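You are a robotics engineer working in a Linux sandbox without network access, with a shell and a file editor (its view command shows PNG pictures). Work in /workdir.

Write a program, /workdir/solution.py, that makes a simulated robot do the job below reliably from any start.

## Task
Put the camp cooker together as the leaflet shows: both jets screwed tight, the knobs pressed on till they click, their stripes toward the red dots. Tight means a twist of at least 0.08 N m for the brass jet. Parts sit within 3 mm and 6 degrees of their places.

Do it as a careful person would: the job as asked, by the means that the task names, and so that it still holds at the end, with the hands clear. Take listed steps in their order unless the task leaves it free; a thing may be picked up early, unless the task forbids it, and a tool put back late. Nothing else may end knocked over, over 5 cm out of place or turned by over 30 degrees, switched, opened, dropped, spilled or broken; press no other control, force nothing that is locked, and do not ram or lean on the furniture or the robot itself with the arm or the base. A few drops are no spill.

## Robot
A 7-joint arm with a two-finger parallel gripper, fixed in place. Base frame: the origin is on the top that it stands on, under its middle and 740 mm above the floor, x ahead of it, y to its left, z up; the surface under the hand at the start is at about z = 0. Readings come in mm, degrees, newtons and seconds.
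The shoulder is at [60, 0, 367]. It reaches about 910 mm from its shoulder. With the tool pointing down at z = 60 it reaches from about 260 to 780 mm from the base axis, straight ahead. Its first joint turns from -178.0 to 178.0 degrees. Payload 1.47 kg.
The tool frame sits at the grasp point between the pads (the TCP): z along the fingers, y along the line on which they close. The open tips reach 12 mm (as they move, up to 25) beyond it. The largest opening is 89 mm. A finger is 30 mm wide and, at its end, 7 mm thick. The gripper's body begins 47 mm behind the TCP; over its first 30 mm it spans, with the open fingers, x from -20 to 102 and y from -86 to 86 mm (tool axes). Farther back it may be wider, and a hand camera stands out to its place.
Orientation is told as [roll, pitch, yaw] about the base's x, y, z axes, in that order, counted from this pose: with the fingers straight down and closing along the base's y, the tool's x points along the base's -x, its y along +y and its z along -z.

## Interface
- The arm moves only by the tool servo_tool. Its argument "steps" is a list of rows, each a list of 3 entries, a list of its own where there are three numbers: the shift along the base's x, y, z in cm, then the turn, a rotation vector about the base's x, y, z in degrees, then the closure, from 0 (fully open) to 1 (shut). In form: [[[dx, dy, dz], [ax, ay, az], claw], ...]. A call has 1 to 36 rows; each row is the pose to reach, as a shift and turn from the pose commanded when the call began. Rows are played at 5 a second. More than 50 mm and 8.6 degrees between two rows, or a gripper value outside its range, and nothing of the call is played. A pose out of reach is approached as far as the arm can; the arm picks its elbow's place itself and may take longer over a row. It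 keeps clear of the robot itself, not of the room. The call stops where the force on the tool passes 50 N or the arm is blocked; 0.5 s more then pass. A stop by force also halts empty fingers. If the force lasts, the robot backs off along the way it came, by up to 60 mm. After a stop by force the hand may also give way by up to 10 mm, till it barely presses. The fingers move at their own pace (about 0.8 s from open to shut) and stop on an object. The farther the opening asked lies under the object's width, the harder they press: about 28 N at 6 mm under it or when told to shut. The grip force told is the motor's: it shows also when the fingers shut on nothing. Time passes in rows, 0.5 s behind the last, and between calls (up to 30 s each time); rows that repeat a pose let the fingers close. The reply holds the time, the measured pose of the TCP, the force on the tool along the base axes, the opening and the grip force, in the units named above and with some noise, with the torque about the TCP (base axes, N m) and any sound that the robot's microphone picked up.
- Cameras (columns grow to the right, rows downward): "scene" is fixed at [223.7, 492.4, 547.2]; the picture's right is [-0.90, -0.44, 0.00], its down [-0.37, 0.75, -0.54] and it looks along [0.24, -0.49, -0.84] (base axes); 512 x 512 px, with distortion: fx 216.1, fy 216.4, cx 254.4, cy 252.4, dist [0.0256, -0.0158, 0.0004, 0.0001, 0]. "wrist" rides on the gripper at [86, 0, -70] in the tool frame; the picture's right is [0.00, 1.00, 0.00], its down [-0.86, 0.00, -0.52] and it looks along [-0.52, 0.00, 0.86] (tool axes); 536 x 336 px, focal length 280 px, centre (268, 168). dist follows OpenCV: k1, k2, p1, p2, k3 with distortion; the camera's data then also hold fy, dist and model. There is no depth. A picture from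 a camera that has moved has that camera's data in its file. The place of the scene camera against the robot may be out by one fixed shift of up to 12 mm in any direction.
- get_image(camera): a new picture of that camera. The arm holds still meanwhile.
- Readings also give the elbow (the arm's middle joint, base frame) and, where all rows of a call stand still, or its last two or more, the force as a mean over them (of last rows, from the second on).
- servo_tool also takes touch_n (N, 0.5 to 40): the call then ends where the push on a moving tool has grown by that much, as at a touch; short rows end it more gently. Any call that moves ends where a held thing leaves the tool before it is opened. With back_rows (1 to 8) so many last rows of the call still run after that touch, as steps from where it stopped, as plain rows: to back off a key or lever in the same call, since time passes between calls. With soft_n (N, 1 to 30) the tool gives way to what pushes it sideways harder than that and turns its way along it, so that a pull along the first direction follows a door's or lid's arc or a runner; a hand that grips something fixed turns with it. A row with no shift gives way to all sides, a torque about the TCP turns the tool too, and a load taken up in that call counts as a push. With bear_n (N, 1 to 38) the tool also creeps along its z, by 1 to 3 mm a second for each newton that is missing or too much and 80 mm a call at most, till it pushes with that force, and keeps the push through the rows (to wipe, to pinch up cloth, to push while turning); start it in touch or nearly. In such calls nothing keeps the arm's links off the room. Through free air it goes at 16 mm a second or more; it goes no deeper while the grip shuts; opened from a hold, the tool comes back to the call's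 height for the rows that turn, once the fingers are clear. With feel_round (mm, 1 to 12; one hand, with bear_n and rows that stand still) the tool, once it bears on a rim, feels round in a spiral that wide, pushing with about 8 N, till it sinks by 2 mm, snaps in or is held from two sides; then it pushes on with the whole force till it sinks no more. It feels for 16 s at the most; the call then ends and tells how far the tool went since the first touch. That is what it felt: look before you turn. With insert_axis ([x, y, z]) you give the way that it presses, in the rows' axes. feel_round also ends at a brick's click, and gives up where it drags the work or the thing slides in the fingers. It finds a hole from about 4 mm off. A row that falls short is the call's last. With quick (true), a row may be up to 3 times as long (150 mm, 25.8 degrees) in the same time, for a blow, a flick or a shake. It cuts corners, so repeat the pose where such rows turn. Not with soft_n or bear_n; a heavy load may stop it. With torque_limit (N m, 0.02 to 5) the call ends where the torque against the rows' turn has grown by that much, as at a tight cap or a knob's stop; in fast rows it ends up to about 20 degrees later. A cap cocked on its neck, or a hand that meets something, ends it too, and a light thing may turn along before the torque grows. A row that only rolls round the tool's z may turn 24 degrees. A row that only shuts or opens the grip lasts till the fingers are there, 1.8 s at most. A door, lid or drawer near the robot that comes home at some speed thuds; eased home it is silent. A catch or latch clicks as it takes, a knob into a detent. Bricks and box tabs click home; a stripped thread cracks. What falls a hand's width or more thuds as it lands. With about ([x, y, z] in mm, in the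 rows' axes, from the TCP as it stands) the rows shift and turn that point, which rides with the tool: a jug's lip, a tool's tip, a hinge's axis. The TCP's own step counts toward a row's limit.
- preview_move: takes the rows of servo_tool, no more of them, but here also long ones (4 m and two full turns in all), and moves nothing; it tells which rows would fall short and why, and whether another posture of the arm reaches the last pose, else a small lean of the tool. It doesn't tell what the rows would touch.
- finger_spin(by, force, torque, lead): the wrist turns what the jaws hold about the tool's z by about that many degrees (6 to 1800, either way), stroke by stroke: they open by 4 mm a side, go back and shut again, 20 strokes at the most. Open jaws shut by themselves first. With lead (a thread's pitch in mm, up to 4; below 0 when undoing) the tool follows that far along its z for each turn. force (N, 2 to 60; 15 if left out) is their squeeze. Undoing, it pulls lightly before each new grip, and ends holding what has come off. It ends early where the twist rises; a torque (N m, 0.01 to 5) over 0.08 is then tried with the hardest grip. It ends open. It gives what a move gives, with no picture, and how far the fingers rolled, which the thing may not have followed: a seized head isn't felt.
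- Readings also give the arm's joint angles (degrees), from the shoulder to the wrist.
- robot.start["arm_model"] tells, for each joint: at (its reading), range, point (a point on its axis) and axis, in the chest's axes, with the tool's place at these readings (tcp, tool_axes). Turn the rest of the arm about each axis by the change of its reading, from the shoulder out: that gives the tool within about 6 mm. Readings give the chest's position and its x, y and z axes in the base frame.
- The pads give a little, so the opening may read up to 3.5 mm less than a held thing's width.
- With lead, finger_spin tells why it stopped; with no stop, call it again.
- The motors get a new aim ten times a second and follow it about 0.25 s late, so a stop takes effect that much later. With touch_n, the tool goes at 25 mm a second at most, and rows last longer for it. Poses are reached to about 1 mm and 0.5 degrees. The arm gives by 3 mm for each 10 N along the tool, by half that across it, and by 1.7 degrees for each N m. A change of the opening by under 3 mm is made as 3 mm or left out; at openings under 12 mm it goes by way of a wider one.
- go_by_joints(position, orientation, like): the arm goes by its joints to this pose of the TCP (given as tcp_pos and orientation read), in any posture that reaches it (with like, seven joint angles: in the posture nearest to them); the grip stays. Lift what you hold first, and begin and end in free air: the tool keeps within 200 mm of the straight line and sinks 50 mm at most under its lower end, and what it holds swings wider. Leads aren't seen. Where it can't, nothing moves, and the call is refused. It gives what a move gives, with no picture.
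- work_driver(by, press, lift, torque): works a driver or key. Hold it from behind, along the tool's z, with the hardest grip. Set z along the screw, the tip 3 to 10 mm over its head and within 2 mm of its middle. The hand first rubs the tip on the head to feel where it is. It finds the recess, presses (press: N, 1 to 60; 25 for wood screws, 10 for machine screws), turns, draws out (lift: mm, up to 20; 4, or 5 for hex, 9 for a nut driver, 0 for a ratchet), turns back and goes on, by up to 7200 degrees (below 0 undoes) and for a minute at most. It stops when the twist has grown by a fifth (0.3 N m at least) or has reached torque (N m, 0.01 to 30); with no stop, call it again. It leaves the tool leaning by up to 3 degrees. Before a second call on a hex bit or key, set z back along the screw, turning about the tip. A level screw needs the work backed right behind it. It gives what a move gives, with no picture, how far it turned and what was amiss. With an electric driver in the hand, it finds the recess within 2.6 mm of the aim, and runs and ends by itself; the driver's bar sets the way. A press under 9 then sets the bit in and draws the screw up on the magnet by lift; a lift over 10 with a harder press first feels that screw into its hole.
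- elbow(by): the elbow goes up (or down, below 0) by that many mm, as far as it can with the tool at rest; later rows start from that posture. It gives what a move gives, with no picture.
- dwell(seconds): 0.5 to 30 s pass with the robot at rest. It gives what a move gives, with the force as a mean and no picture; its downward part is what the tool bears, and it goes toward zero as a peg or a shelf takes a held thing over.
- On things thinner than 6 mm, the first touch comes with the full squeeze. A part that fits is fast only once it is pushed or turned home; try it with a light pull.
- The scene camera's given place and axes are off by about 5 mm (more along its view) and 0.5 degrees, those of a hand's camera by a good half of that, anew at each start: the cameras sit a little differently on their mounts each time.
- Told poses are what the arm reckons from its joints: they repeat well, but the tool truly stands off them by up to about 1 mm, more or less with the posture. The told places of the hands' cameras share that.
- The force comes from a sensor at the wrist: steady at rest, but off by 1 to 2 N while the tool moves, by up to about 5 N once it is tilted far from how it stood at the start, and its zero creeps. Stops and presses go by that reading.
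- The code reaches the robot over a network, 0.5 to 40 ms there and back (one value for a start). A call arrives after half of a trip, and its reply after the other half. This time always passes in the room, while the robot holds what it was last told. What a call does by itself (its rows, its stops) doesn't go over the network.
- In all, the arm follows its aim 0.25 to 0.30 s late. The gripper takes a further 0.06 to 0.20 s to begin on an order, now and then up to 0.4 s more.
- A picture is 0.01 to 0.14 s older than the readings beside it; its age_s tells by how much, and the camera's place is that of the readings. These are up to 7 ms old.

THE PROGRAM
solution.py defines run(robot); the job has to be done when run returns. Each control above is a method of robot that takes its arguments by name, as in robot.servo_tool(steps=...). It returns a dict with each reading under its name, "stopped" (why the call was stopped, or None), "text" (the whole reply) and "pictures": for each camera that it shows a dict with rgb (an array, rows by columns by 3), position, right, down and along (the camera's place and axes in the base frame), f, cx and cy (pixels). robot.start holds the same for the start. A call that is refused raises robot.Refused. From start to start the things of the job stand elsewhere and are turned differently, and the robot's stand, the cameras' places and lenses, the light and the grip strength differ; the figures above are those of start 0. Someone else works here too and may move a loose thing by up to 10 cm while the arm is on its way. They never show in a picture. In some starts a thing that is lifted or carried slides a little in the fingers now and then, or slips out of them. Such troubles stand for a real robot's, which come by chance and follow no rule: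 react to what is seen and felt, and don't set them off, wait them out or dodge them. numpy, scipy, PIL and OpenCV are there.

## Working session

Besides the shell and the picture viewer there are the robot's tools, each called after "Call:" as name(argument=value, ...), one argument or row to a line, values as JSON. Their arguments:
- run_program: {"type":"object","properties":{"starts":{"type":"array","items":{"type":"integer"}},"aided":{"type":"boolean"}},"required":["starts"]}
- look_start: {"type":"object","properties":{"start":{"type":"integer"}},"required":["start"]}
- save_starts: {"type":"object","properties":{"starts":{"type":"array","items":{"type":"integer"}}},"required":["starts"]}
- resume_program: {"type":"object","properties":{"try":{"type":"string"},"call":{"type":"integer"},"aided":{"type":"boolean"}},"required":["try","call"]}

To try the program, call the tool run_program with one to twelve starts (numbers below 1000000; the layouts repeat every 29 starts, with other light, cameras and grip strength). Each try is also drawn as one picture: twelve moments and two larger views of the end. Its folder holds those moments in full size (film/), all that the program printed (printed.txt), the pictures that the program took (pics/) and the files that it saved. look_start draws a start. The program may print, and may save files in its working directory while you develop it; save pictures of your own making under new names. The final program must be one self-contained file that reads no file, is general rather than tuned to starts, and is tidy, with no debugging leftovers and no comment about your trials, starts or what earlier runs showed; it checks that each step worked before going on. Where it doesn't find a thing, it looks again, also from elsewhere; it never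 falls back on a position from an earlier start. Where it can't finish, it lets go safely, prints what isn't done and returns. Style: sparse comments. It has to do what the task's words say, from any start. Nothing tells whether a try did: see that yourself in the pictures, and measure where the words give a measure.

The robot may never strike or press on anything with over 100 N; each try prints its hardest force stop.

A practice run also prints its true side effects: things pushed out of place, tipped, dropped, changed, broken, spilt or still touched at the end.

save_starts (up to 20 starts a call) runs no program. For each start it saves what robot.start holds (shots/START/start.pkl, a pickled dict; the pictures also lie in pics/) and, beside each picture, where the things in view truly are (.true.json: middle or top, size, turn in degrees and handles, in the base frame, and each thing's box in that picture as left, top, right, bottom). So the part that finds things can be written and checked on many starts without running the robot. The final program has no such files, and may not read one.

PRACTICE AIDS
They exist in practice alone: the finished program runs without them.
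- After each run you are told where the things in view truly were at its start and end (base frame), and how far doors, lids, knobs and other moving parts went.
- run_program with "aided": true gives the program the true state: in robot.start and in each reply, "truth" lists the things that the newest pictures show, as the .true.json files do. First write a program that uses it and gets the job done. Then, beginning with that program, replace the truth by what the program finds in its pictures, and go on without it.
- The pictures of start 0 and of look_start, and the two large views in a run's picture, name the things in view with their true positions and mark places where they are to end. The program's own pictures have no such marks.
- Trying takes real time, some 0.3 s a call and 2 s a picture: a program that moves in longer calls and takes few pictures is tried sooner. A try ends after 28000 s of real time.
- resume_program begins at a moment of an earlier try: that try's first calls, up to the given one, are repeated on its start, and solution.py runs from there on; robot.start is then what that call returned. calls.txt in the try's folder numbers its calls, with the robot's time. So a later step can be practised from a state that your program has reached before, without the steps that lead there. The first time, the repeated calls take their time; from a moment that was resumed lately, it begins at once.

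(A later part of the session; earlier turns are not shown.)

```bash
cd /workdir && wc -l src/*.py && cat src/a_arm.py
```

```text
  197 src/a_arm.py
  153 src/b_view.py
   60 src/c_shapes.py
   58 src/d_case.py
  112 src/e_parts.py
   89 src/f_find.py
  174 src/g_room.py
  337 src/h_job.py
 1180 total
"""Assemble the camp cooker with the hand's camera and the wrist's force sensor.

Lengths are in mm and angles in degrees. A tool pose is a point, a heading (the side
that the hand's camera stands out to) and a lean about the closing line, toward the camera.
"""
from collections import namedtuple

import cv2
import numpy as np
from scipy.ndimage import gaussian_filter1d
from scipy.optimize import least_squares
from scipy.sparse import diags
from scipy.sparse.csgraph import dijkstra
from scipy.spatial.transform import Rotation

UP = np.array([0.0, 0.0, 1.0])
SHOULDER = np.array([60.0, 0.0, 367.0])
POST = np.array([-110.0, 160.0, 0.0])
Pose = namedtuple('Pose', 'p heading lean')


class Trouble(Exception):
    """A step did not work."""


class Lost(Trouble):
    """Things are not where they were seen."""


class Frame(namedtuple('Frame', 'p R')):
    """A place and its axes."""

    def place(self, points):
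        return np.asarray(points, float) @ self.R.T + self.p

    def local(self, points):
        return (np.asarray(points, float) - self.p) @ self.R

    def __mul__(self, other):
        return Frame(self.place(other.p), self.R @ other.R)

    def inverse(self):
        return Frame(-self.p @ self.R, self.R.T)

    @property
    def yaw(self):
        return np.degrees(np.arctan2(self.R[1, 0], self.R[0, 0]))

    @property
    def tilt(self):
        return np.degrees(np.arccos(min(self.R[2, 2], 1.0)))


def upright(x, y, z=0.0, yaw=0.0):
    return Frame(np.array([x, y, z], float), turn('z', yaw))


def wrap(angle, period=360.0):
    return (angle + period / 2) % period - period / 2


def turn(axis, angle):
    return Rotation.from_euler(axis, angle, degrees=True).as_matrix()


def unit(angle):
    return np.array([np.cos(np.radians(angle)), np.sin(np.radians(angle)), 0.0])


def axes(heading, lean):
    return turn('z', heading) @ turn('y', lean) @ np.diag([1.0, -1.0, -1.0])


def polar(p):
    x, y = p[0] - SHOULDER[0], p[1]
    return np.hypot(x, y), np.degrees(np.arctan2(y, x))


def from_polar(radius, bearing, z):
    return SHOULDER * [1, 1, 0] + radius * unit(bearing) + z * UP


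def twist(pose):
    """The roll of the last joint that a pose needs, roughly."""
    return wrap(pose.heading - polar(pose.p)[1])


def raised(pose, dz):
    return pose._replace(p=pose.p + dz * UP)


def wrist_point(pose):
    """Where the sixth joint stands when the elbow is upright."""
    z = axes(pose.heading, pose.lean)[:, 2]
    top = pose.p - 247 * z
    out = unit(polar(top)[1])
    out = out - z * (out @ z)
    return top - 76 * out / np.linalg.norm(out)


def strain(pose):
    """By how much a pose is too near, too far, or brings the elbow too close to the stand's post."""
    wrist = wrist_point(pose)
    (radius, bearing), span = polar(wrist), np.linalg.norm(wrist - SHOULDER)
    rise = np.arctan2(wrist[2] - SHOULDER[2], radius) + np.arccos(np.clip((span ** 2 - 34700) / (595 * span), -1, 1))
    elbow = from_polar(298 * np.cos(rise), bearing, 0)
    return max(0.0, 146 - radius, span - 625, (125 - np.linalg.norm(elbow - POST)) / 2)


def eased(pose):
    """The pose, shifted outward or inward till the arm takes it without strain."""
    radius, bearing = polar(pose.p)
    while strain(pose) > 0:
        pose = pose._replace(p=pose.p + unit(bearing) * (3 if radius < 450 else -3))
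    return pose


def tool_at(pose):
    return Frame(pose.p, axes(pose.heading, pose.lean))


def straight(a, b, step):
    dh, dl = wrap(b.heading - a.heading), b.lean - a.lean
    n = int(max(np.linalg.norm(b.p - a.p) / step, np.hypot(dh, dl) / 7.5)) + 1
    return [Pose(a.p + (b.p - a.p) * t, a.heading + dh * t, a.lean + dl * t) for t in np.arange(1, n + 1) / n]


class Arm:
    """Plays absolute poses, keeping track of the pose that is commanded."""

    def __init__(self, robot):
        self.robot = robot
        self.claw, self.heard = 0.0, ''
        self.read(robot.start)
        self.aim = self.tool

    def read(self, reply):
        self.tool = Frame(np.array(reply['tcp_pos'], float), turn('xyz', reply['orientation']) @ np.diag([-1.0, 1.0, -1.0]))
        self.width, self.joints = reply['width'], np.array(reply['joint angles'], float)
        self.force = np.array(reply['wrist_force'], float)
        self.heard += str(reply.get('heard', ''))
        return reply

    @property
    def pose(self):
        x, y, _ = self.aim.R.T
        return Pose(self.aim.p.copy(), np.degrees(np.arctan2(y[0], -y[1])), -np.degrees(np.arcsin(x[2])))

    def play(self, poses, **options):
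        """Returns why the arm stopped, or None."""
        tools = [tool_at(pose) for pose in poses]
        for first in range(0, len(tools), 36):
            rows = [[((tool.p - self.aim.p) / 10).tolist(), Rotation.from_matrix(tool.R @ self.aim.R.T).as_rotvec(degrees=True).tolist(),
                     self.claw] for tool in tools[first:first + 36]]
            reply = self.read(self.robot.servo_tool(steps=rows, **options))
            self.aim = tools[first + len(rows) - 1]
            if reply['stopped'] or 'out of reach' in reply['text']:
                self.aim = self.tool
                return reply['stopped'] or 'out of reach'
        return None

    def follow(self, poses):
        stopped = self.play(poses)
        if stopped:
            raise Trouble(stopped)

    def line(self, goal, step=20.0):
        self.follow(straight(self.pose, goal, step) + [goal])

    def touch(self, goal, step=2.0, force=4.0):
        """Moves toward the goal, and tells whether something was in the way."""
        return self.play(straight(self.pose, goal, step), touch_n=force) is not None

    def hop(self, pose, like=None):
        """Goes by the joints, so that the elbow ends upright."""
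        orientation = Rotation.from_matrix(axes(pose.heading, pose.lean) @ np.diag([-1, 1, -1])).as_euler('xyz', degrees=True)
        like = like or [polar(pose.p)[1], -20, 0, 140, 0, 50, -twist(pose)]
        reply = self.read(self.robot.go_by_joints(position=pose.p.tolist(), orientation=orientation.tolist(), like=like))
        self.aim = self.tool if reply['stopped'] else tool_at(pose)
        if reply['stopped']:
            raise Trouble(reply['stopped'])
        self.follow([pose])

    def glide(self, way, step):
        """Follows a way round the robot; the elbow sags sideways in a swing, and is set upright again."""
        rows = [row for a, b in zip([self.pose] + way, way) for row in straight(a, b, step)]
        while rows:
            swung = [abs(polar(row.p)[1] - polar(self.aim.p)[1]) > 35 for row in rows]
            count = swung.index(True) + 1 if any(swung) else len(rows)
            self.follow(rows[:count])
            rows, (first, second, third, *rest) = rows[count:], self.joints.tolist()
            if abs(third) > 14:
                self.hop(self.pose, [first + third, second, 0, *rest])

    def jaws(self, opening):
        self.claw = float(np.clip(1 - opening / 89.0, 0, 1))
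        self.play([self.pose])
```

```bash
cd /workdir && cat src/b_view.py src/c_shapes.py
```

```text
# ---------------------------------------------------------------- pictures

def finger_reach(opening):
    """How far the fingertips reach beyond the TCP."""
    return np.sqrt(55.0 ** 2 - ((opening - 18) / 2) ** 2) - 30


class View:
    """One picture of the hand's camera, and what is read from it."""

    def __init__(self, picture, tool, opening):
        self.rgb = cv2.GaussianBlur(picture['rgb'].astype(np.float32), (0, 0), 0.6)
        R = np.column_stack([picture[k] for k in ('right', 'down', 'along')])
        self.told = Frame(np.array(picture['position'], float), Rotation.from_matrix(R).as_matrix())
        self.camera, self.tool = self.told, tool
        self.f, self.centre = picture['f'], np.array([picture['cx'], picture['cy']]) - 0.5
        self.opening = opening
        self.correct(np.zeros(6))

    def correct(self, mount):
        """Applies the camera's error on its mount and masks the fingers."""
        self.camera = self.told * Frame(mount[:3], Rotation.from_rotvec(mount[3:], degrees=True).as_matrix())
        self.free = np.zeros(self.rgb.shape[:2], np.float32)
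        self.free[4:-4, 4:-4] = 1
        inner, tip = self.opening / 2, finger_reach(self.opening)
        margin = 0.7 if mount.any() else 3.0
        for side in (-1, 1):
            corners = [(x * (15 + margin), side * (inner + y), tip + z) for x in (-1, 1)
                       for y, z in ((-margin, margin), (7 + margin, margin), (16 + margin, -20), (-margin, -60), (34, -60))]
            hull = cv2.convexHull(self.project(self.tool.place(corners)).round().astype(np.int32))
            cv2.fillConvexPoly(self.free, hull, 0)

    def project(self, points):
        q = self.camera.local(points)
        return q[..., :2] / np.maximum(q[..., 2:], 1.0) * self.f + self.centre

    def on_plane(self, pixels, z):
        rays = np.insert((np.asarray(pixels) - self.centre) / self.f, 2, 1, axis=-1) @ self.camera.R.T
        return self.camera.p + rays * ((z - self.camera.p[2]) / np.minimum(rays[..., 2:], -1e-3))

    @staticmethod
    def sample(image, pixels, mode=cv2.INTER_LINEAR):
        maps = np.atleast_2d(pixels.T).T.astype(np.float32).reshape(len(pixels), -1, 2)
        return cv2.remap(image, maps, None, mode).reshape(pixels.shape[:-1] + image.shape[2:])

    def sees(self, points):
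        return self.sample(self.free, self.project(points), cv2.INTER_NEAREST) > 0

    def edges(self, rows, reach):
        """Looks across each model edge for the picture's edge: its pixel, normal and strength."""
        points, outward, along, polarity = rows[:, :3], rows[:, 3:6], rows[:, 6:9], rows[:, 9:]
        at = self.project(points)
        normal = (self.project(points + 0.1 * along) - at)[:, ::-1] * [-1, 1]
        normal /= np.linalg.norm(normal, axis=1, keepdims=True) + 1e-9
        normal *= np.where(((self.project(points + 0.1 * outward) - at) * normal).sum(1, keepdims=True) < 0, -1, 1)
        offsets = np.arange(-reach - 1, reach + 1.01, 0.5)
        profile = self.sample(self.rgb, at[:, None] + offsets[:, None] * normal[:, None], cv2.INTER_CUBIC)
        step, offsets = profile[:, 2:] - profile[:, :-2], offsets[1:-1]
        slope = np.where(polarity == 0, np.sqrt((step ** 2).mean(2)), polarity * step.mean(2))
        peak = (slope[:, 1:-1] >= slope[:, 2:]) & (slope[:, 1:-1] > slope[:, :-2])
        merit = peak * np.sqrt(np.maximum(slope[:, 1:-1], 0)) * np.exp(-0.7 * (offsets[1:-1] / reach) ** 2)
        k = merit.argmax(1) + 1
        a, b, c = (slope[np.arange(len(k)), k + i] for i in (-1, 0, 1))
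        found = at + normal * (offsets[k] + np.clip(0.25 * (a - c) / (a - 2 * b + c - 1e-6), -0.5, 0.5))[:, None]
        return found, normal, b * (merit.max(1) > 0)


def moved(rows, frame):
    return np.column_stack([frame.place(rows[:, :3]), rows[:, 3:6] @ frame.R.T, rows[:, 6:9] @ frame.R.T, rows[:, 9]])


def match(view, shape, frame, reach, masked=True):
    """The shape's points that have an edge near, their misses in pixels, the misses' gradients, and the count in view."""
    rows = moved(shape(frame.local(view.camera.p)), frame)
    rows = rows[view.sees(rows[:, :3]) | (not masked)]
    if not len(rows):
        return np.zeros((0, 3)), np.zeros(0), np.zeros((0, 3)), 0
    found, normal, strength = view.edges(rows, reach)
    keep = (strength > 5) & ((view.sample(view.free, found, cv2.INTER_NEAREST) > 0) | (not masked))
    points, found, normal = rows[keep, :3], found[keep], normal[keep]
    q = view.camera.local(points)
    gradient = np.column_stack([normal, -(normal * q[:, :2]).sum(1) / q[:, 2]]) * view.f / q[:, 2:]
    return points, ((view.project(points) - found) * normal).sum(1), gradient @ view.camera.R.T, len(rows)


def lever(points, gradient, centre, R):
    """How the misses change with a shift and a turn about the centre, along the axes R."""
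    return np.column_stack([gradient @ R, np.radians(np.cross(points - centre, gradient) @ R)])


def robust_step(jacobian, miss, scale, spread, taken):
    step = np.zeros(len(spread))
    stiffness = (0.3 + scale) ** 2 / np.maximum(spread, 1e-4) ** 2
    for i in range(6):
        weighted = jacobian.T / (1 + ((miss + jacobian @ step) / (scale * (3, 2, 1)[min(i, 2)])) ** 2) ** 2
        step = -np.linalg.solve(weighted @ jacobian + np.diag(stiffness), weighted @ miss + stiffness * taken)
    return step


def nudged(frame, step, pivot):
    R = Rotation.from_rotvec(pivot.R @ step[3:], degrees=True).as_matrix()
    return Frame(pivot.p + pivot.R @ step[:3] + R @ (frame.p - pivot.p), R @ frame.R)


def agreement(shape, frame, views):
    """The share of the shape's visible edges that the pictures show where they should be."""
    found = [match(view, shape, frame, 1.5) for view in views]
    return sum((np.abs(m[1]) < 0.9).sum() for m in found) / max(sum(m[3] for m in found), 12)


def fit(shape, frame, views, spread, reaches=(5, 3, 2, 1.5, 1.5), pivot=None):
    """Moves the shape onto the pictures' edges; spread tells how free each shift and turn is."""
    pivot, taken, start = pivot or frame, np.zeros(6), frame
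    for reach in reaches:
        points, miss, gradient = (np.concatenate(part) for part in list(zip(*(match(v, shape, frame, reach) for v in views)))[:3])
        centre = pivot.p + pivot.R @ taken[:3]
        taken = taken + robust_step(lever(points, gradient, centre, pivot.R), miss, reach / 3, np.array(spread, float), taken)
        frame = nudged(start, taken, pivot)
    return frame, agreement(shape, frame, views)


def calibrate(shape, frames, views):
    """Finds the camera's error on its mount, and the shape's place, from where each view alone puts the shape."""
    spread = np.array([20, 20, 0.2, 1e-3, 1e-3, 5, 3, 3, 3, 0.3, 0.3, 0.3])
    start = upright(*frames[0].p[:2], 0, frames[0].yaw)
    models = [shape(alone.local(view.camera.p))[:, :3] for view, alone in zip(views, frames)]
    models = [model[view.sees(alone.place(model))] for view, alone, model in zip(views, frames, models)]
    pixels = [view.project(alone.place(model)) for view, alone, model in zip(views, frames, models)]

    def apply(x):
        for view in views:
            view.correct(x[6:])
        return nudged(start, x[:6], start)

    def misses(x):
        frame = apply(x * spread)
        return np.concatenate([x] + [0.1 * (v.project(frame.place(m)) - u).ravel() for v, m, u in zip(views, models, pixels)])

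    taken = least_squares(misses, np.zeros(12), max_nfev=8).x * spread
    for reach in (4, 4, 3, 2, 1.5, 1.5):
        frame, jacobians, offsets = apply(taken), [], []
        for view in views:
            points, miss, gradient, _ = match(view, shape, frame, reach)
            jacobians.append(np.column_stack([lever(points, gradient, frame.p, start.R),
                                              -lever(points, gradient, view.camera.p, view.camera.R)]))
            offsets.append(miss)
            points, miss, gradient, _ = match(view, open_fingers, view.tool, reach, masked=False)
            jacobians.append(np.column_stack([np.zeros((len(miss), 6)), -lever(points, gradient, view.camera.p, view.camera.R)]))
            offsets.append(miss)
        taken = taken + robust_step(np.vstack(jacobians), np.concatenate(offsets), reach / 3, spread, taken)
    return apply(taken), taken[6:]


# ---------------------------------------------------------------- shapes
# A shape maps the eye's place to rows of: point, outward, along, polarity (1: darker inside).

def circle(radius, z, count, polarity=0, at=(0, 0)):
    angles = (np.arange(count) + 0.5) * 2 * np.pi / count
    outward = np.column_stack([np.cos(angles), np.sin(angles), 0 * angles])
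    return np.column_stack([outward * radius + [*at, z], outward, np.cross(UP, outward), 0 * angles + polarity])


def stroke(a, b, outward, count, polarity):
    a, b = np.array(a, float), np.array(b, float)
    points = np.linspace(a, b, count + 2)[1:-1]
    return np.column_stack([points, np.tile([*outward, *(b - a) / np.linalg.norm(b - a), polarity], (count, 1))])


def polygon(corners, z, counts, polarity):
    points = [np.array([*c, z], float) for c in corners]
    return np.vstack([stroke(a, b, np.cross(b - a, UP) / np.linalg.norm(b - a), n, polarity)
                      for a, b, n in zip(points, points[1:] + points[:1], counts * 2)])


def rectangle(x, y, half_x, half_y, z, counts, polarity):
    return polygon([(x - half_x, y - half_y), (x + half_x, y - half_y), (x + half_x, y + half_y), (x - half_x, y + half_y)],
                   z, counts, polarity)


def outline(eye, profile, count, polarity):
    """The silhouette, from above, of a turned part with the given radii at the given heights."""
    rings = np.array([circle(radius, z, count, polarity) for radius, z in profile])
    slant = ((rings[..., :3] - eye) * rings[..., 3:6]).sum(2) / (eye[2] - rings[..., 2])
    return rings[slant.argmax(0), np.arange(count)]


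def rod(eye, a, b, radius, count, polarity=1):
    a, b = np.array(a, float), np.array(b, float)
    side = np.cross(b - a, a - eye)
    side /= np.linalg.norm(side) + 1e-9
    return np.vstack([stroke(a + s * radius * side, b + s * radius * side, s * side, count, polarity) for s in (-1, 1)])


def bar(eye, a, b, half_width, height, count):
    """The silhouette of a level bar whose top runs from a to b."""
    a, b = np.array(a, float), np.array(b, float)
    side = np.cross(b - a, UP) / np.linalg.norm(b - a)
    rows = []
    for outward in (side, -side):
        shift = outward * half_width - UP * height * ((eye - a) @ outward > half_width)
        rows.append(stroke(a + shift, b + shift, outward, count, 1))
    return np.vstack(rows)


def open_fingers(eye):
    return np.vstack([rows for s in (-1, 1) for rows in (
        stroke((-11, s * 44.3, 10.45), (12, s * 44.3, 10.45), UP, 10, 1),
        stroke((-13.8, s * 44.3, 7), (-13.8, s * 44.3, -24), (-1, 0, 0), 10, 1),
        stroke((15, s * 47.5, 10.65), (15, s * 51, 10.65), UP, 6, 1),
        stroke((15, s * 51.9, 9), (15, s * 51.9, -3), (0, s, 0), 6, 1),
        stroke((15, s * 53, -10), (15, s * 53, -28), (0, s, 0), 6, 1))])
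```

```bash
cd /workdir && cat src/d_case.py src/e_parts.py
```

```text
DECK, BURNER_Y, SPINDLE_Y, DOT_Y = 55.3, 9.1, -85.0, -62.0
SIDES = (-80.0, 80.0)
SLOTS = ((-159.9, 5.1, 90.0), (159.9, 5.1, 90.0), (-75.9, 91.0, 0.0), (75.9, 91.0, 0.0))
SLOT_TOP = 73.1
CORNERS = ((41, 41), (-41, 41), (-41, -41), (41, -41))


def case_edges():
    rows = [stroke((-160, -104.4, DECK), (160, -104.4, DECK), (0, -1, 0), 24, -1)]
    for x in SIDES:
        rows += [circle(2.9, DECK, 12, 1, (x, DOT_Y)), circle(8, DECK, 16, 1, (x, SPINDLE_Y)),
                 polygon([(x - 30.6, -90.75), (x - 21.2, -90.75), (x - 25.9, -76)], DECK, [3, 4, 4], 1),
                 polygon([(x + 23.3, -89.8), (x + 28.5, -89.8), (x + 25.9, -81.5)], DECK, [2, 3, 3], 1)]
        rows += [circle(5.1, 63.1, 10, 1, (x + dx, BURNER_Y + dy)) for dx, dy in CORNERS]
    for x, y, yaw in SLOTS:
        rows.append(moved(rectangle(0, 0, 71, 2.9, SLOT_TOP, [16, 2], 1), upright(x, y, 0, yaw)))
    return np.vstack(rows)


CASE_EDGES = case_edges()


def case_shape(eye):
    return CASE_EDGES


def marks(view):
    """The red and the blue spots of a picture, as places on the deck."""
    red, green, blue = view.rgb.transpose(2, 0, 1)
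    spots = []
    for tint in ((red - np.maximum(green, blue)) / (red + 20), (blue - red) / (blue + 20)):
        _, _, stats, centres = cv2.connectedComponentsWithStats(((tint > 0.27) * view.free).astype(np.uint8))
        places = view.on_plane(centres[1:], DECK)
        area = stats[1:, 4] * (np.linalg.norm(places - view.camera.p, axis=1) / view.f) ** 2
        spots.append(places[(stats[1:, 4] >= 3) & (area > 5) & (area < 160)])
    return spots


def find_case(views):
    """Tries every red dot with a blue flame mark at the right distance; the best fit and its agreement."""
    best = None, 0.0
    flame = np.array([-25.9, -85.8 - DOT_Y, 0])
    for view in views:
        dots, flames = marks(view)
        for dot in dots[:40]:
            for way in flames - dot:
                if abs(np.linalg.norm(way) - np.linalg.norm(flame)) > 3.5:
                    continue
                yaw = np.degrees(np.arctan2(way[1], way[0]) - np.arctan2(flame[1], flame[0]))
                for x in SIDES:
                    guess = upright(*(dot - turn('z', yaw) @ [x, DOT_Y, 0])[:2], 0, yaw)
                    frame, _ = fit(case_shape, guess, [view], (10, 10, 4, 0.3, 0.3, 5), (10, 8, 6, 4, 3, 2, 1.5))
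                    merit = (np.abs(match(view, case_shape, frame, 1.5)[1]) < 0.9).sum() / len(CASE_EDGES)
                    if merit > best[1]:
                        best = frame, merit
    return best


def jet_shape(eye):
    return outline(eye, [(7.8, 0.3), (7.8, 10.7), (6.4, 11.9)], 32, 0)


def dish_shape(eye):
    return np.vstack([circle(45.15, 14, 48), circle(42.6, 14, 48), circle(15.7, 2, 32)])


def ring_shape(radius):
    return lambda eye: np.vstack([circle(radius, 34, 48), circle(16.2, 34, 28)])


def cap_shape(radius):
    return lambda eye: outline(eye, [(radius, 7), (radius, 13)], 48, 1)


def knob_shape(eye):
    """The stripe points along x."""
    base = outline(eye, [(14.7, 0.3), (14.7, 10.4)], 32, 1)
    fin = rectangle(0, 0, 14.3, 3.7, 25, [10, 4], 1)
    sight = base[:, :3] - eye
    behind_fin = [np.all(np.abs(eye[:2] + sight[:, :2] * ((z - eye[2]) / sight[:, 2:])) < [15, 4.5], axis=1) for z in range(11, 26, 2)]
    sight = fin[:, :3] - eye
    clear = np.linalg.norm(eye[:2] + sight[:, :2] * ((10.4 - eye[2]) / sight[:, 2:]), axis=1) > 15.5
    far = (sight * fin[:, 3:6]).sum(1) > 0
    return np.vstack([base[~np.any(behind_fin, axis=0)], fin[clear & far], rectangle(7.5, 0, 6.05, 2.05, 25, [7, 2], -1)])


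def support_shape(eye):
    rows = []
    for (x, y), (x2, y2) in zip(CORNERS, CORNERS[1:] + CORNERS[:1]):
        rows += [bar(eye, (x / 10, y / 10, 61.5), (x, y, 61.5), 2.35, 10, 7), rod(eye, (x, y, 28), (x2, y2, 28), 1.8, 7)]
        if np.hypot(x - eye[0], y - eye[1]) > 0.25 * eye[2]:
            rows.append(rod(eye, (x, y, -3), (x, y, 50), 2.75, 7))
    return np.vstack(rows)


def bead_ends(eye):
    return np.vstack([stroke((end, y - 0.7, z), (end, y + 0.7, z), (np.sign(end), 0, 0), 6, 0)
                      for end in (-70, 70) for z in [82 + (-2.4 if (eye[0] - end) * end > 0 else 2.4)] for y in (-1.8, 1.8)])


def shield_shape(eye):
    """The bead along the top and, from the side, the upright edges."""
    rows = [rod(eye, (-70, 0, 82), (70, 0, 82), 3, 24, 0), bead_ends(eye)]
    if abs(eye[1]) > 15:
        rows += [stroke((end, 0, 25), (end, 0, 78), (np.sign(end), 0, 0), 14, 0) for end in (-70, 70)]
    return np.vstack(rows)


def spokes(inside, outside, count=12):
    return [(inside * unit(a), outside * unit(a)) for a in np.arange(count) * 360 / count]


def flanks(a, b, width, count):
    side = np.cross(np.subtract(b, a), UP)
    side *= width / np.linalg.norm(side)
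    return [(p, p + s * side) for p in np.linspace(a, b, count) for s in (-1, 1)]


# A sketch finds a thing from above: at a height, a tint is stronger at the first point of each pair.
Sketch = namedtuple('Sketch', 'tint contrast height pairs yaws')
# A hold: the fingertips' place on the part (lowest corner's height), the tool's heading there, the part's
# width there, and how far the fingers shift along the part when the tool leans.
Hold = namedtuple('Hold', 'x y tips heading width shift')
LEANS = sorted(range(-30, 31, 3), key=abs)


class Kind:
    """symmetry is the least turn that leaves the part the same; entry is how far it goes down into its seat."""

    def __init__(self, name, shape, half, height, symmetry, entry, holds, sketch):
        self.name, self.shape, self.half, self.height = name, shape, half, height
        self.symmetry, self.entry, self.holds, self.sketch = symmetry, entry, holds, sketch
        self.spare_holds, self.slack, self.leans = [], 18.0, LEANS
        if len(half) == 1:
            self.blocks, rim = [(0, 0, 0, 0, 0, half[0], height)], circle(half[0], 0, 16)
        else:
            self.blocks, rim = [(0, 0, 0, *half, 0, height)], rectangle(0, 0, *half, 0, [12, 8], 0)
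        self.points = np.vstack([rim[:, :3], rim[::2, :3] / 2, rim[:, :3] + height * UP])


def ring(name, radius):
    return Kind(name, ring_shape(radius + 0.05), (radius,), 34, 0, 12.5, [Hold(0, 0, 19, 0, 2 * radius, 0)],
                Sketch('pale', 0.1, 34, spokes(radius - 3, radius + 4) + spokes(19, 12, 8), [0]))


def cap(name, radius):
    return Kind(name, cap_shape(radius - 0.1), (radius,), 15, 0, 7, [Hold(0, 0, 3.5, 0, 2 * radius, 6)],
                Sketch('dark', 0.5, 11, spokes(radius - 3, radius + 4), [0]))


JET = Kind('brass jet', jet_shape, (8,), 13, 0, 8, [Hold(0, 0, 2.5, 0, 16, 8)], Sketch('yellow', 0.4, 7, spokes(3, 14, 8), [0]))
JET.leans = [0]
DISH = Kind('drip dish', dish_shape, (45,), 14, 0, 14, [Hold(0, y, 4.5, 0, 5, 0) for y in (42.5, -42.5)],
            Sketch('pale', 0.1, 4, spokes(21, 10) + spokes(36, 54), [0]))
RINGS = ring('large burner ring', 27), ring('small burner ring', 22)
CAPS = cap('large burner cap', 29), cap('small burner cap', 24)
SUPPORT = Kind('pan support', support_shape, (45, 45), 62, 90, 8, [Hold(0, 0, 48, 0, 37, 0)],
               Sketch('dark', 0.4, 58, [pair for x, y in CORNERS for pair in flanks((x / 3, y / 3, 0), (x * 0.8, y * 0.8, 0), 9, 3)],
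                      range(0, 90, 5)))
SUPPORT.blocks = [(0, 0, 45, 58, 0, 3, 62), (0, 0, -45, 58, 0, 3, 62), (0, 0, 0, 41, 41, 3, 31)]
KNOB = Kind('gas knob', knob_shape, (15,), 25, 360, 9, [Hold(0, 0, 11.3, heading, 10, 8) for heading in (0, 180)],
            Sketch('dark', 0.5, 9, spokes(10, 22), [0]))
KNOB.spare_holds = [Hold(0, 0, 2.5, heading, 29.4, 8) for heading in range(0, 360, 30)]
SHIELD = Kind('wind shield', shield_shape, (70, 3), 85, 180, 18, [Hold(0, 0, 34, 0, 2, 0)],
              Sketch('green', 0.1, 88, flanks((-64, 0, 0), (64, 0, 0), 8, 8) + spokes(66, 78, 2) * 2, range(0, 180, 3)))
SHIELD.slack, SHIELD.leans = 13.0, LEANS[:11]
LEAFLET = Sketch('pale', 0.08, 2, [(p + [0, 6, 0], p - [0, 6, 0]) for p in np.linspace((-200, 0, 0), (200, 0, 0), 14)]
                 + [(np.array([s * 200, 8, 0]), np.array([s * 222, 8, 0])) for s in (-1, 1)] * 2, np.arange(-130, -49, 1.5))
```

```bash
cd /workdir && cat src/f_find.py src/g_room.py
```

```text
# ---------------------------------------------------------------- finding things

class TopView:
    """Pictures laid together on level planes, as if seen from straight above."""
    CELL, RIM = 2.0, 115

    def __init__(self, views, low, high):
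        self.views, self.planes = views, {}
        self.points = np.stack(np.meshgrid(*(np.arange(a, b, self.CELL) for a, b in zip(low, high)), indexing='ij'), -1)

    def tints(self, z):
        if z not in self.planes:
            points, total, weights = np.insert(self.points, 2, z, axis=-1), 0.0, 1e-12
            for view in self.views:
                pixels, rays = view.project(points), points - view.camera.p
                weight = view.sample(view.free, pixels) * 1e5 * rays[..., 2] ** 8 / (rays ** 2).sum(-1) ** 5
                total, weights = total + np.log(view.sample(view.rgb, pixels) + 8) * weight[..., None], weights + weight
            red, green, blue = np.where(weights > 1e-6, np.moveaxis(total, -1, 0) / weights, np.nan).astype(np.float32)
            yellow = (red + green) / 2 - blue
            self.planes[z] = {'dark': -green, 'yellow': yellow, 'pale': -yellow,
                              'green': (np.exp(green) - np.exp(red)) / np.exp(np.nanpercentile(green, 70))}
        return self.planes[z]

    def peaks(self, sketch, count, allowed=None):
        """The places that are most like the sketch, as (score, frame)."""
        tint = np.pad(self.tints(sketch.height)[sketch.tint] / sketch.contrast, self.RIM, constant_values=np.nan)
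        rows, columns = self.points.shape[:2]
        best, yaws = np.full((rows, columns), -1, np.float32), np.zeros((rows, columns))
        for yaw in sketch.yaws:
            score = np.zeros_like(best)
            for (i, j, _), (k, m, _) in np.round(np.array(sketch.pairs) @ turn('z', yaw).T / self.CELL).astype(int) + self.RIM:
                score += cv2.patchNaNs(np.clip(tint[i:i + rows, j:j + columns] - tint[k:k + rows, m:m + columns], -1, 1), 0)
            score = cv2.GaussianBlur(score / len(sketch.pairs), (0, 0), 0.7)
            yaws[score > best] = yaw
            best = np.maximum(best, score)
        if allowed is not None:
            best[~allowed] = -1
        found = []
        while len(found) < count and best.max() > 0.3:
            i, j = np.unravel_index(best.argmax(), best.shape)
            found.append((float(best[i, j]), upright(*self.points[i, j], 0, yaws[i, j])))
            best[max(i - 12, 0):i + 13, max(j - 12, 0):j + 13] = -1
        return found


def best_views(views, point, count=3):
    rays = np.array([point - view.camera.p for view in views])
    merit = [view.sees(point[None])[0] * ray[2] ** 4 / (ray @ ray) ** 3 for view, ray in zip(views, rays)]
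    return [views[i] for i in np.argsort(merit)[::-1][:count] if merit[i] > 0.3 * max(merit)]


def measure(kind, frame, views, reaches=(4, 3, 2, 1.5)):
    """Fits a part that stands about at the frame; a knob is tried in all directions."""
    spread = (5, 5, 0, 0, 0, 8 if kind.symmetry else 0)
    turns = range(0, 360, 20) if kind is KNOB else [0]
    fits = [fit(kind.shape, frame * upright(0, 0, 0, yaw), views, spread, reaches) for yaw in turns]
    return max(fits, key=lambda f: f[1] + (stripe_light(f[0], views) if kind is KNOB else 0))


def stripe_light(frame, views):
    """About 1 where the knob's white stripe shows, and 0 where it doesn't."""
    points = frame.place([[(x, 0, 25) for x in (4, 7.5, 11)], [(x, 0, 25) for x in (-4, -7.5, -11)]])
    lit, plain = np.mean([np.log(view.sample(view.rgb, view.project(points)).min(-1) + 20) for view in views], axis=0)
    return float(np.clip(lit - plain.mean(), 0, 1.2).mean())


Part = namedtuple('Part', 'kind frame')


def find_parts(top, wanted, allowed):
    """Up to the wanted number of each kind, from the surest down."""
    candidates = []
    for kind in {kind.name: kind for kind in wanted}.values():
        for score, frame in top.peaks(kind.sketch, wanted.count(kind) + 4, allowed):
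            views = best_views(top.views, frame.p + kind.height * UP)
            if not views:
                continue
            frame, share = measure(kind, frame._replace(p=frame.p + 6 * UP * (kind is SHIELD)), views)
            if score > 0.45 and share > 0.4:
                candidates.append((score * share, Part(kind, frame)))
    parts, wanted = [], list(wanted)
    for _, part in sorted(candidates, key=lambda c: -c[0]):
        apart = all(np.linalg.norm((part.frame.p - p.frame.p)[:2]) > max(min(part.kind.half), min(p.kind.half), 20) for p in parts)
        if apart and part.kind in wanted:
            wanted.remove(part.kind)
            parts.append(part)
    return parts


# ---------------------------------------------------------------- keeping clear
# A block stands on the table and is a row of: x, y, yaw, half length, half width, corner radius, top.

STAND_BLOCKS = [(-30, 41.5, 0, 167, 171.5, 0, 100), (60, 0, 0, 0, 0, 65, 420)]
CASE_BLOCKS = ([(6, 0, 0, 178, 105, 0, DECK)] + [(x, y, yaw, 74, 6, 0, SLOT_TOP) for x, y, yaw in SLOTS]
               + [(x, y, 0, 0, 0, radius, top) for x in SIDES
                  for y, radius, top in ((BURNER_Y, 14.5, 69), (BURNER_Y, 2.5, 77), (SPINDLE_Y, 3, 67))]
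               + [(x + dx, BURNER_Y + dy, 0, 0, 0, 7, 63) for x in SIDES for dx, dy in CORNERS])
LEAFLET_BLOCKS = [(0, (193 + y) / 2, 0, 212, (193 - y) / 2, 0, min(268, 2 * y + 30)) for y in range(0, 135, 15)]
RACK_BLOCKS = [(0, 0, 0, 58, 22, 0, 21)]
DETOUR = 6.0


def blocks_at(rows, frame):
    rows = np.array(rows, float)
    rows[:, [0, 1, 6]] = upright(*frame.p, frame.yaw).place(rows[:, [0, 1, 6]])
    rows[:, 2] += frame.yaw
    return rows


def distances(blocks, points):
    """How far each point is beside each block near by, and how far above its top."""
    middle = points[:, :2].mean(0)
    span = np.linalg.norm(points[:, :2] - middle, axis=1).max() + 40
    near = np.linalg.norm(blocks[:, :2] - middle, axis=1) < span + np.hypot(blocks[:, 3], blocks[:, 4]) + blocks[:, 5]
    x, y, yaw, length, width, radius, top = blocks[near & (blocks[:, 6] + 70 > points[:, 2].min())].T
    dx, dy, cos, sin = points[:, :1] - x, points[:, 1:2] - y, np.cos(np.radians(yaw)), np.sin(np.radians(yaw))
    u, v = np.abs(dx * cos + dy * sin) - length, np.abs(dy * cos - dx * sin) - width
    return np.hypot(np.maximum(u, 0), np.maximum(v, 0)) + np.minimum(np.maximum(u, v), 0) - radius, points[:, 2:] - top


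def gap(blocks, points):
    """The least distance of the points from the blocks; heights are better known, so they count threefold."""
    beside, above = distances(blocks, points)
    return np.maximum(beside, 3 * above).min(initial=40)


def hand_points(opening):
    """The hand's undersides, from the fingertips up to the wrist, in the tool's frame."""
    inner, tip = opening / 2, finger_reach(opening)
    faces = ((-15, 15, inner, inner + 7, tip, 5), (-15, 15, inner + 7, inner + 15, tip - 17, 8),
             (-15, 15, inner + 15, inner + 26, tip - 45, 10), (-22, 22, 0, inner + 42, -44, 15),
             (22, 103, 0, 13, -63, 7), (-40, 40, 0, 75, -75, 20), (-55, 55, 0, 75, -130, 28), (-70, 70, 0, 70, -200, 35))
    return np.array([(x, side * y, z) for x0, x1, y0, y1, z, step in faces for side in (-1, 1)
                     for x in np.linspace(x0, x1, int((x1 - x0) / step) + 2) for y in np.linspace(y0, y1, int((y1 - y0) / step) + 2)])


def grasp_pose(hold, frame, spin, lean):
    """The tool's pose for a hold on a part at the frame, with the hold turned by spin about the part's axis."""
    heading = frame.yaw + spin + hold.heading
    R, tip = axes(heading, lean), finger_reach(hold.width)
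    p = (frame * upright(0, 0, 0, spin)).place([hold.x, hold.y, 0]) - R @ [hold.shift * np.clip(lean / 15, -1, 1), 0, tip - 6]
    p[2] = frame.p[2] + hold.tips - (R @ [15 * np.sign(lean), 0, tip])[2]
    return Pose(p, heading, lean)


def side_look(shield):
    """A pose from which both ends of a shield and one of its faces show."""
    bearing = polar(shield.p)[1]
    heading = bearing + wrap(shield.yaw + 90 - bearing, 180)
    return Pose(shield.p + 160 * UP - 45 * unit(heading), heading, 0.0)


def best_spin(kind, hold, frame, lean, blocks, lift):
    """The cheapest way round to take or leave a part at the frame, as (cost, spin)."""
    hand, best = hand_points(hold.width + kind.slack), (np.inf, 0)
    for spin in range(0, 360, kind.symmetry or 10):
        pose = grasp_pose(hold, frame, spin, lean)
        tight = max(strain(pose), strain(raised(pose, lift)))
        cost = (twist(pose) / 90) ** 2 + tight
        if abs(twist(pose)) < 155 and tight < 25 and cost < best[0]:
            room = gap(blocks, tool_at(pose).place(hand))
            if room > 1:
                best = min(best, (cost + max(0, 12 - room) ** 2 / 5, spin))
    return best


Plan = namedtuple('Plan', 'cost part seat hold lean take leave')


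def plan_move(part, seat, blocks, holds, leans):
    """The cheapest hold, lean and turns that bring the part to the seat."""
    best = Plan(np.inf, part, seat, None, 0, 0, 0)
    for lean in leans:
        for hold in holds:
            cost = abs(lean) / 3 + (lean / 12) ** 2
            if cost < best.cost:
                taking, take = best_spin(part.kind, hold, part.frame, lean, blocks, 10)
                leaving, leave = best_spin(part.kind, hold, seat, lean, blocks, part.kind.entry + 5)
                if cost + taking + leaving < best.cost:
                    best = Plan(cost + taking + leaving, part, seat, hold, lean, take, leave)
    return best


def plan_seating(part, seat, blocks):
    return plan_move(part, seat, blocks, part.kind.holds, part.kind.leans)


def plan_detour(part, seat, blocks, table):
    """Sets the part down on a free spot between known places on the table, turned so that it can be seated from there."""
    spots = [(a + b) / 2 * [1, 1, 0] for i, a in enumerate(table) for b in table[i:] if 290 < polar(a + b - SHOULDER)[0] / 2 < 540]
    patch = np.vstack([circle(radius, 0, 16)[:, :3] for radius in (0, 25, 50)])
    spots.sort(key=lambda spot: -gap(blocks, patch + spot) + abs(polar(spot)[0] - 380) / 20)
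    best = Plan(np.inf, part, seat, None, 0, 0, 0)
    for spot in spots[:3]:
        for yaw in (90, -90):
            rest = upright(*spot, polar(spot)[1] + yaw)
            if gap(blocks, rest.place(part.kind.points)) > 15:
                plan = plan_move(part, rest, blocks, part.kind.holds + part.kind.spare_holds, LEANS)
                cost = plan.cost + plan_seating(Part(part.kind, rest), seat, blocks).cost + DETOUR
                if cost < best.cost:
                    best = plan._replace(cost=cost)
    return best


def rise(pose, z):
    """Poses that go up to the height z, or as straight up as the arm can."""
    top = raised(pose, max(z - pose.p[2], 0))
    return [eased(q) for q in straight(pose, top, 20) + [top]]


# A gait: the length of a row, the clearance over things and over the table, and how widely and keenly things are avoided.
Gait = namedtuple('Gait', 'step over floor berth care')
EMPTY, LADEN = Gait(45, 35, 75, 90, 0.1), Gait(22, 12, 38, 12, 1.0)


def clear_height(pose, points, blocks, gait):
    """The least height at which the points are clear of the table and of all blocks near by."""
    for limit in (-np.inf, 0):
        placed = tool_at(eased(pose)).place(points)
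        beside, above = distances(blocks, placed)
        need = gait.over - above[beside < 0.6 * gait.step]
        pose = raised(pose, need.max(initial=max(gait.floor - placed[:, 2].min(), limit)))
    return pose.p[2]


def track(a, b, blocks, margin, care):
    """A smooth curve over the table from a to b; the more care, the farther it goes round things."""
    xs, ys = np.arange(-100, 760, 10), np.arange(-720, 720, 10)
    cells = np.array([(x, y, 0) for x in xs for y in ys], float)
    beside, above = distances(blocks, cells)
    height, radius = (-above * (beside < margin)).max(1), polar(cells.T)[0]
    toll = 1 + care * (2 * (height > 0) + height / 25) + np.maximum(270 - radius, 0) / 10 + np.maximum(radius - 500, 0) / 30
    steps = [(i, j) for i in range(-2, 3) for j in range(-2, 3) if np.gcd(i, j) == 1]
    graph = diags([toll * np.hypot(i, j) for i, j in steps], [i * len(ys) + j for i, j in steps], (len(cells), len(cells)))
    first, last = (np.linalg.norm(cells[:, :2] - p[:2], axis=1).argmin() for p in (a, b))
    _, onward = dijkstra(graph, indices=last, return_predecessors=True)
    curve = [a[:2]]
    while first != last:
        first = onward[first]
        curve.append(cells[first, :2])
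    return np.vstack([a[:2], gaussian_filter1d(np.array(curve[:-1] + [b[:2]]), 1.5, axis=0, mode='nearest')[1:-1], b[:2]])


def route(start, goal, centre, points, blocks, gait):
    """Poses that take the hand's points from start to goal, following the height of what lies under the centre's track."""
    a, b = (tool_at(q).place(centre) for q in (start, goal))
    curve = track(a, b, blocks, gait.berth, gait.care)
    along = np.cumsum([0, *np.linalg.norm(np.diff(curve, axis=0), axis=1) + 1e-6])
    first, last = (np.array([twist(q) + polar(q.p)[1] - polar(p)[1], q.lean]) for q, p in ((start, a), (goal, b)))
    times = np.linspace(0, 1, int(max(1.2 * along[-1] / gait.step, np.linalg.norm(last - first) / 7)) + 2)
    poses = []
    for t in times:
        p = np.array([*(np.interp(t * along[-1], along, c) for c in curve.T), gait.floor])
        roll, lean = first + t * (last - first)
        poses.append(Pose(p - axes(polar(p)[1] + roll, lean) @ centre, polar(p)[1] + roll, lean))
    heights = np.array([clear_height(q, points, blocks, gait) for q in poses])
    heights[[0, -1]] = np.maximum(heights[[0, -1]], [start.p[2], goal.p[2]])
    apart = np.abs(np.subtract.outer(*[np.arange(len(times))] * 2))
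    heights = (heights - 0.9 * gait.step * np.maximum(apart - 1, 0)).max(1)
    way = [eased(raised(q, z - q.p[2])) for q, z in zip(poses, heights)]
    return rise(start, heights[0]) + way[1:] + rise(goal, heights[-1])[::-1] + [goal, goal]
```

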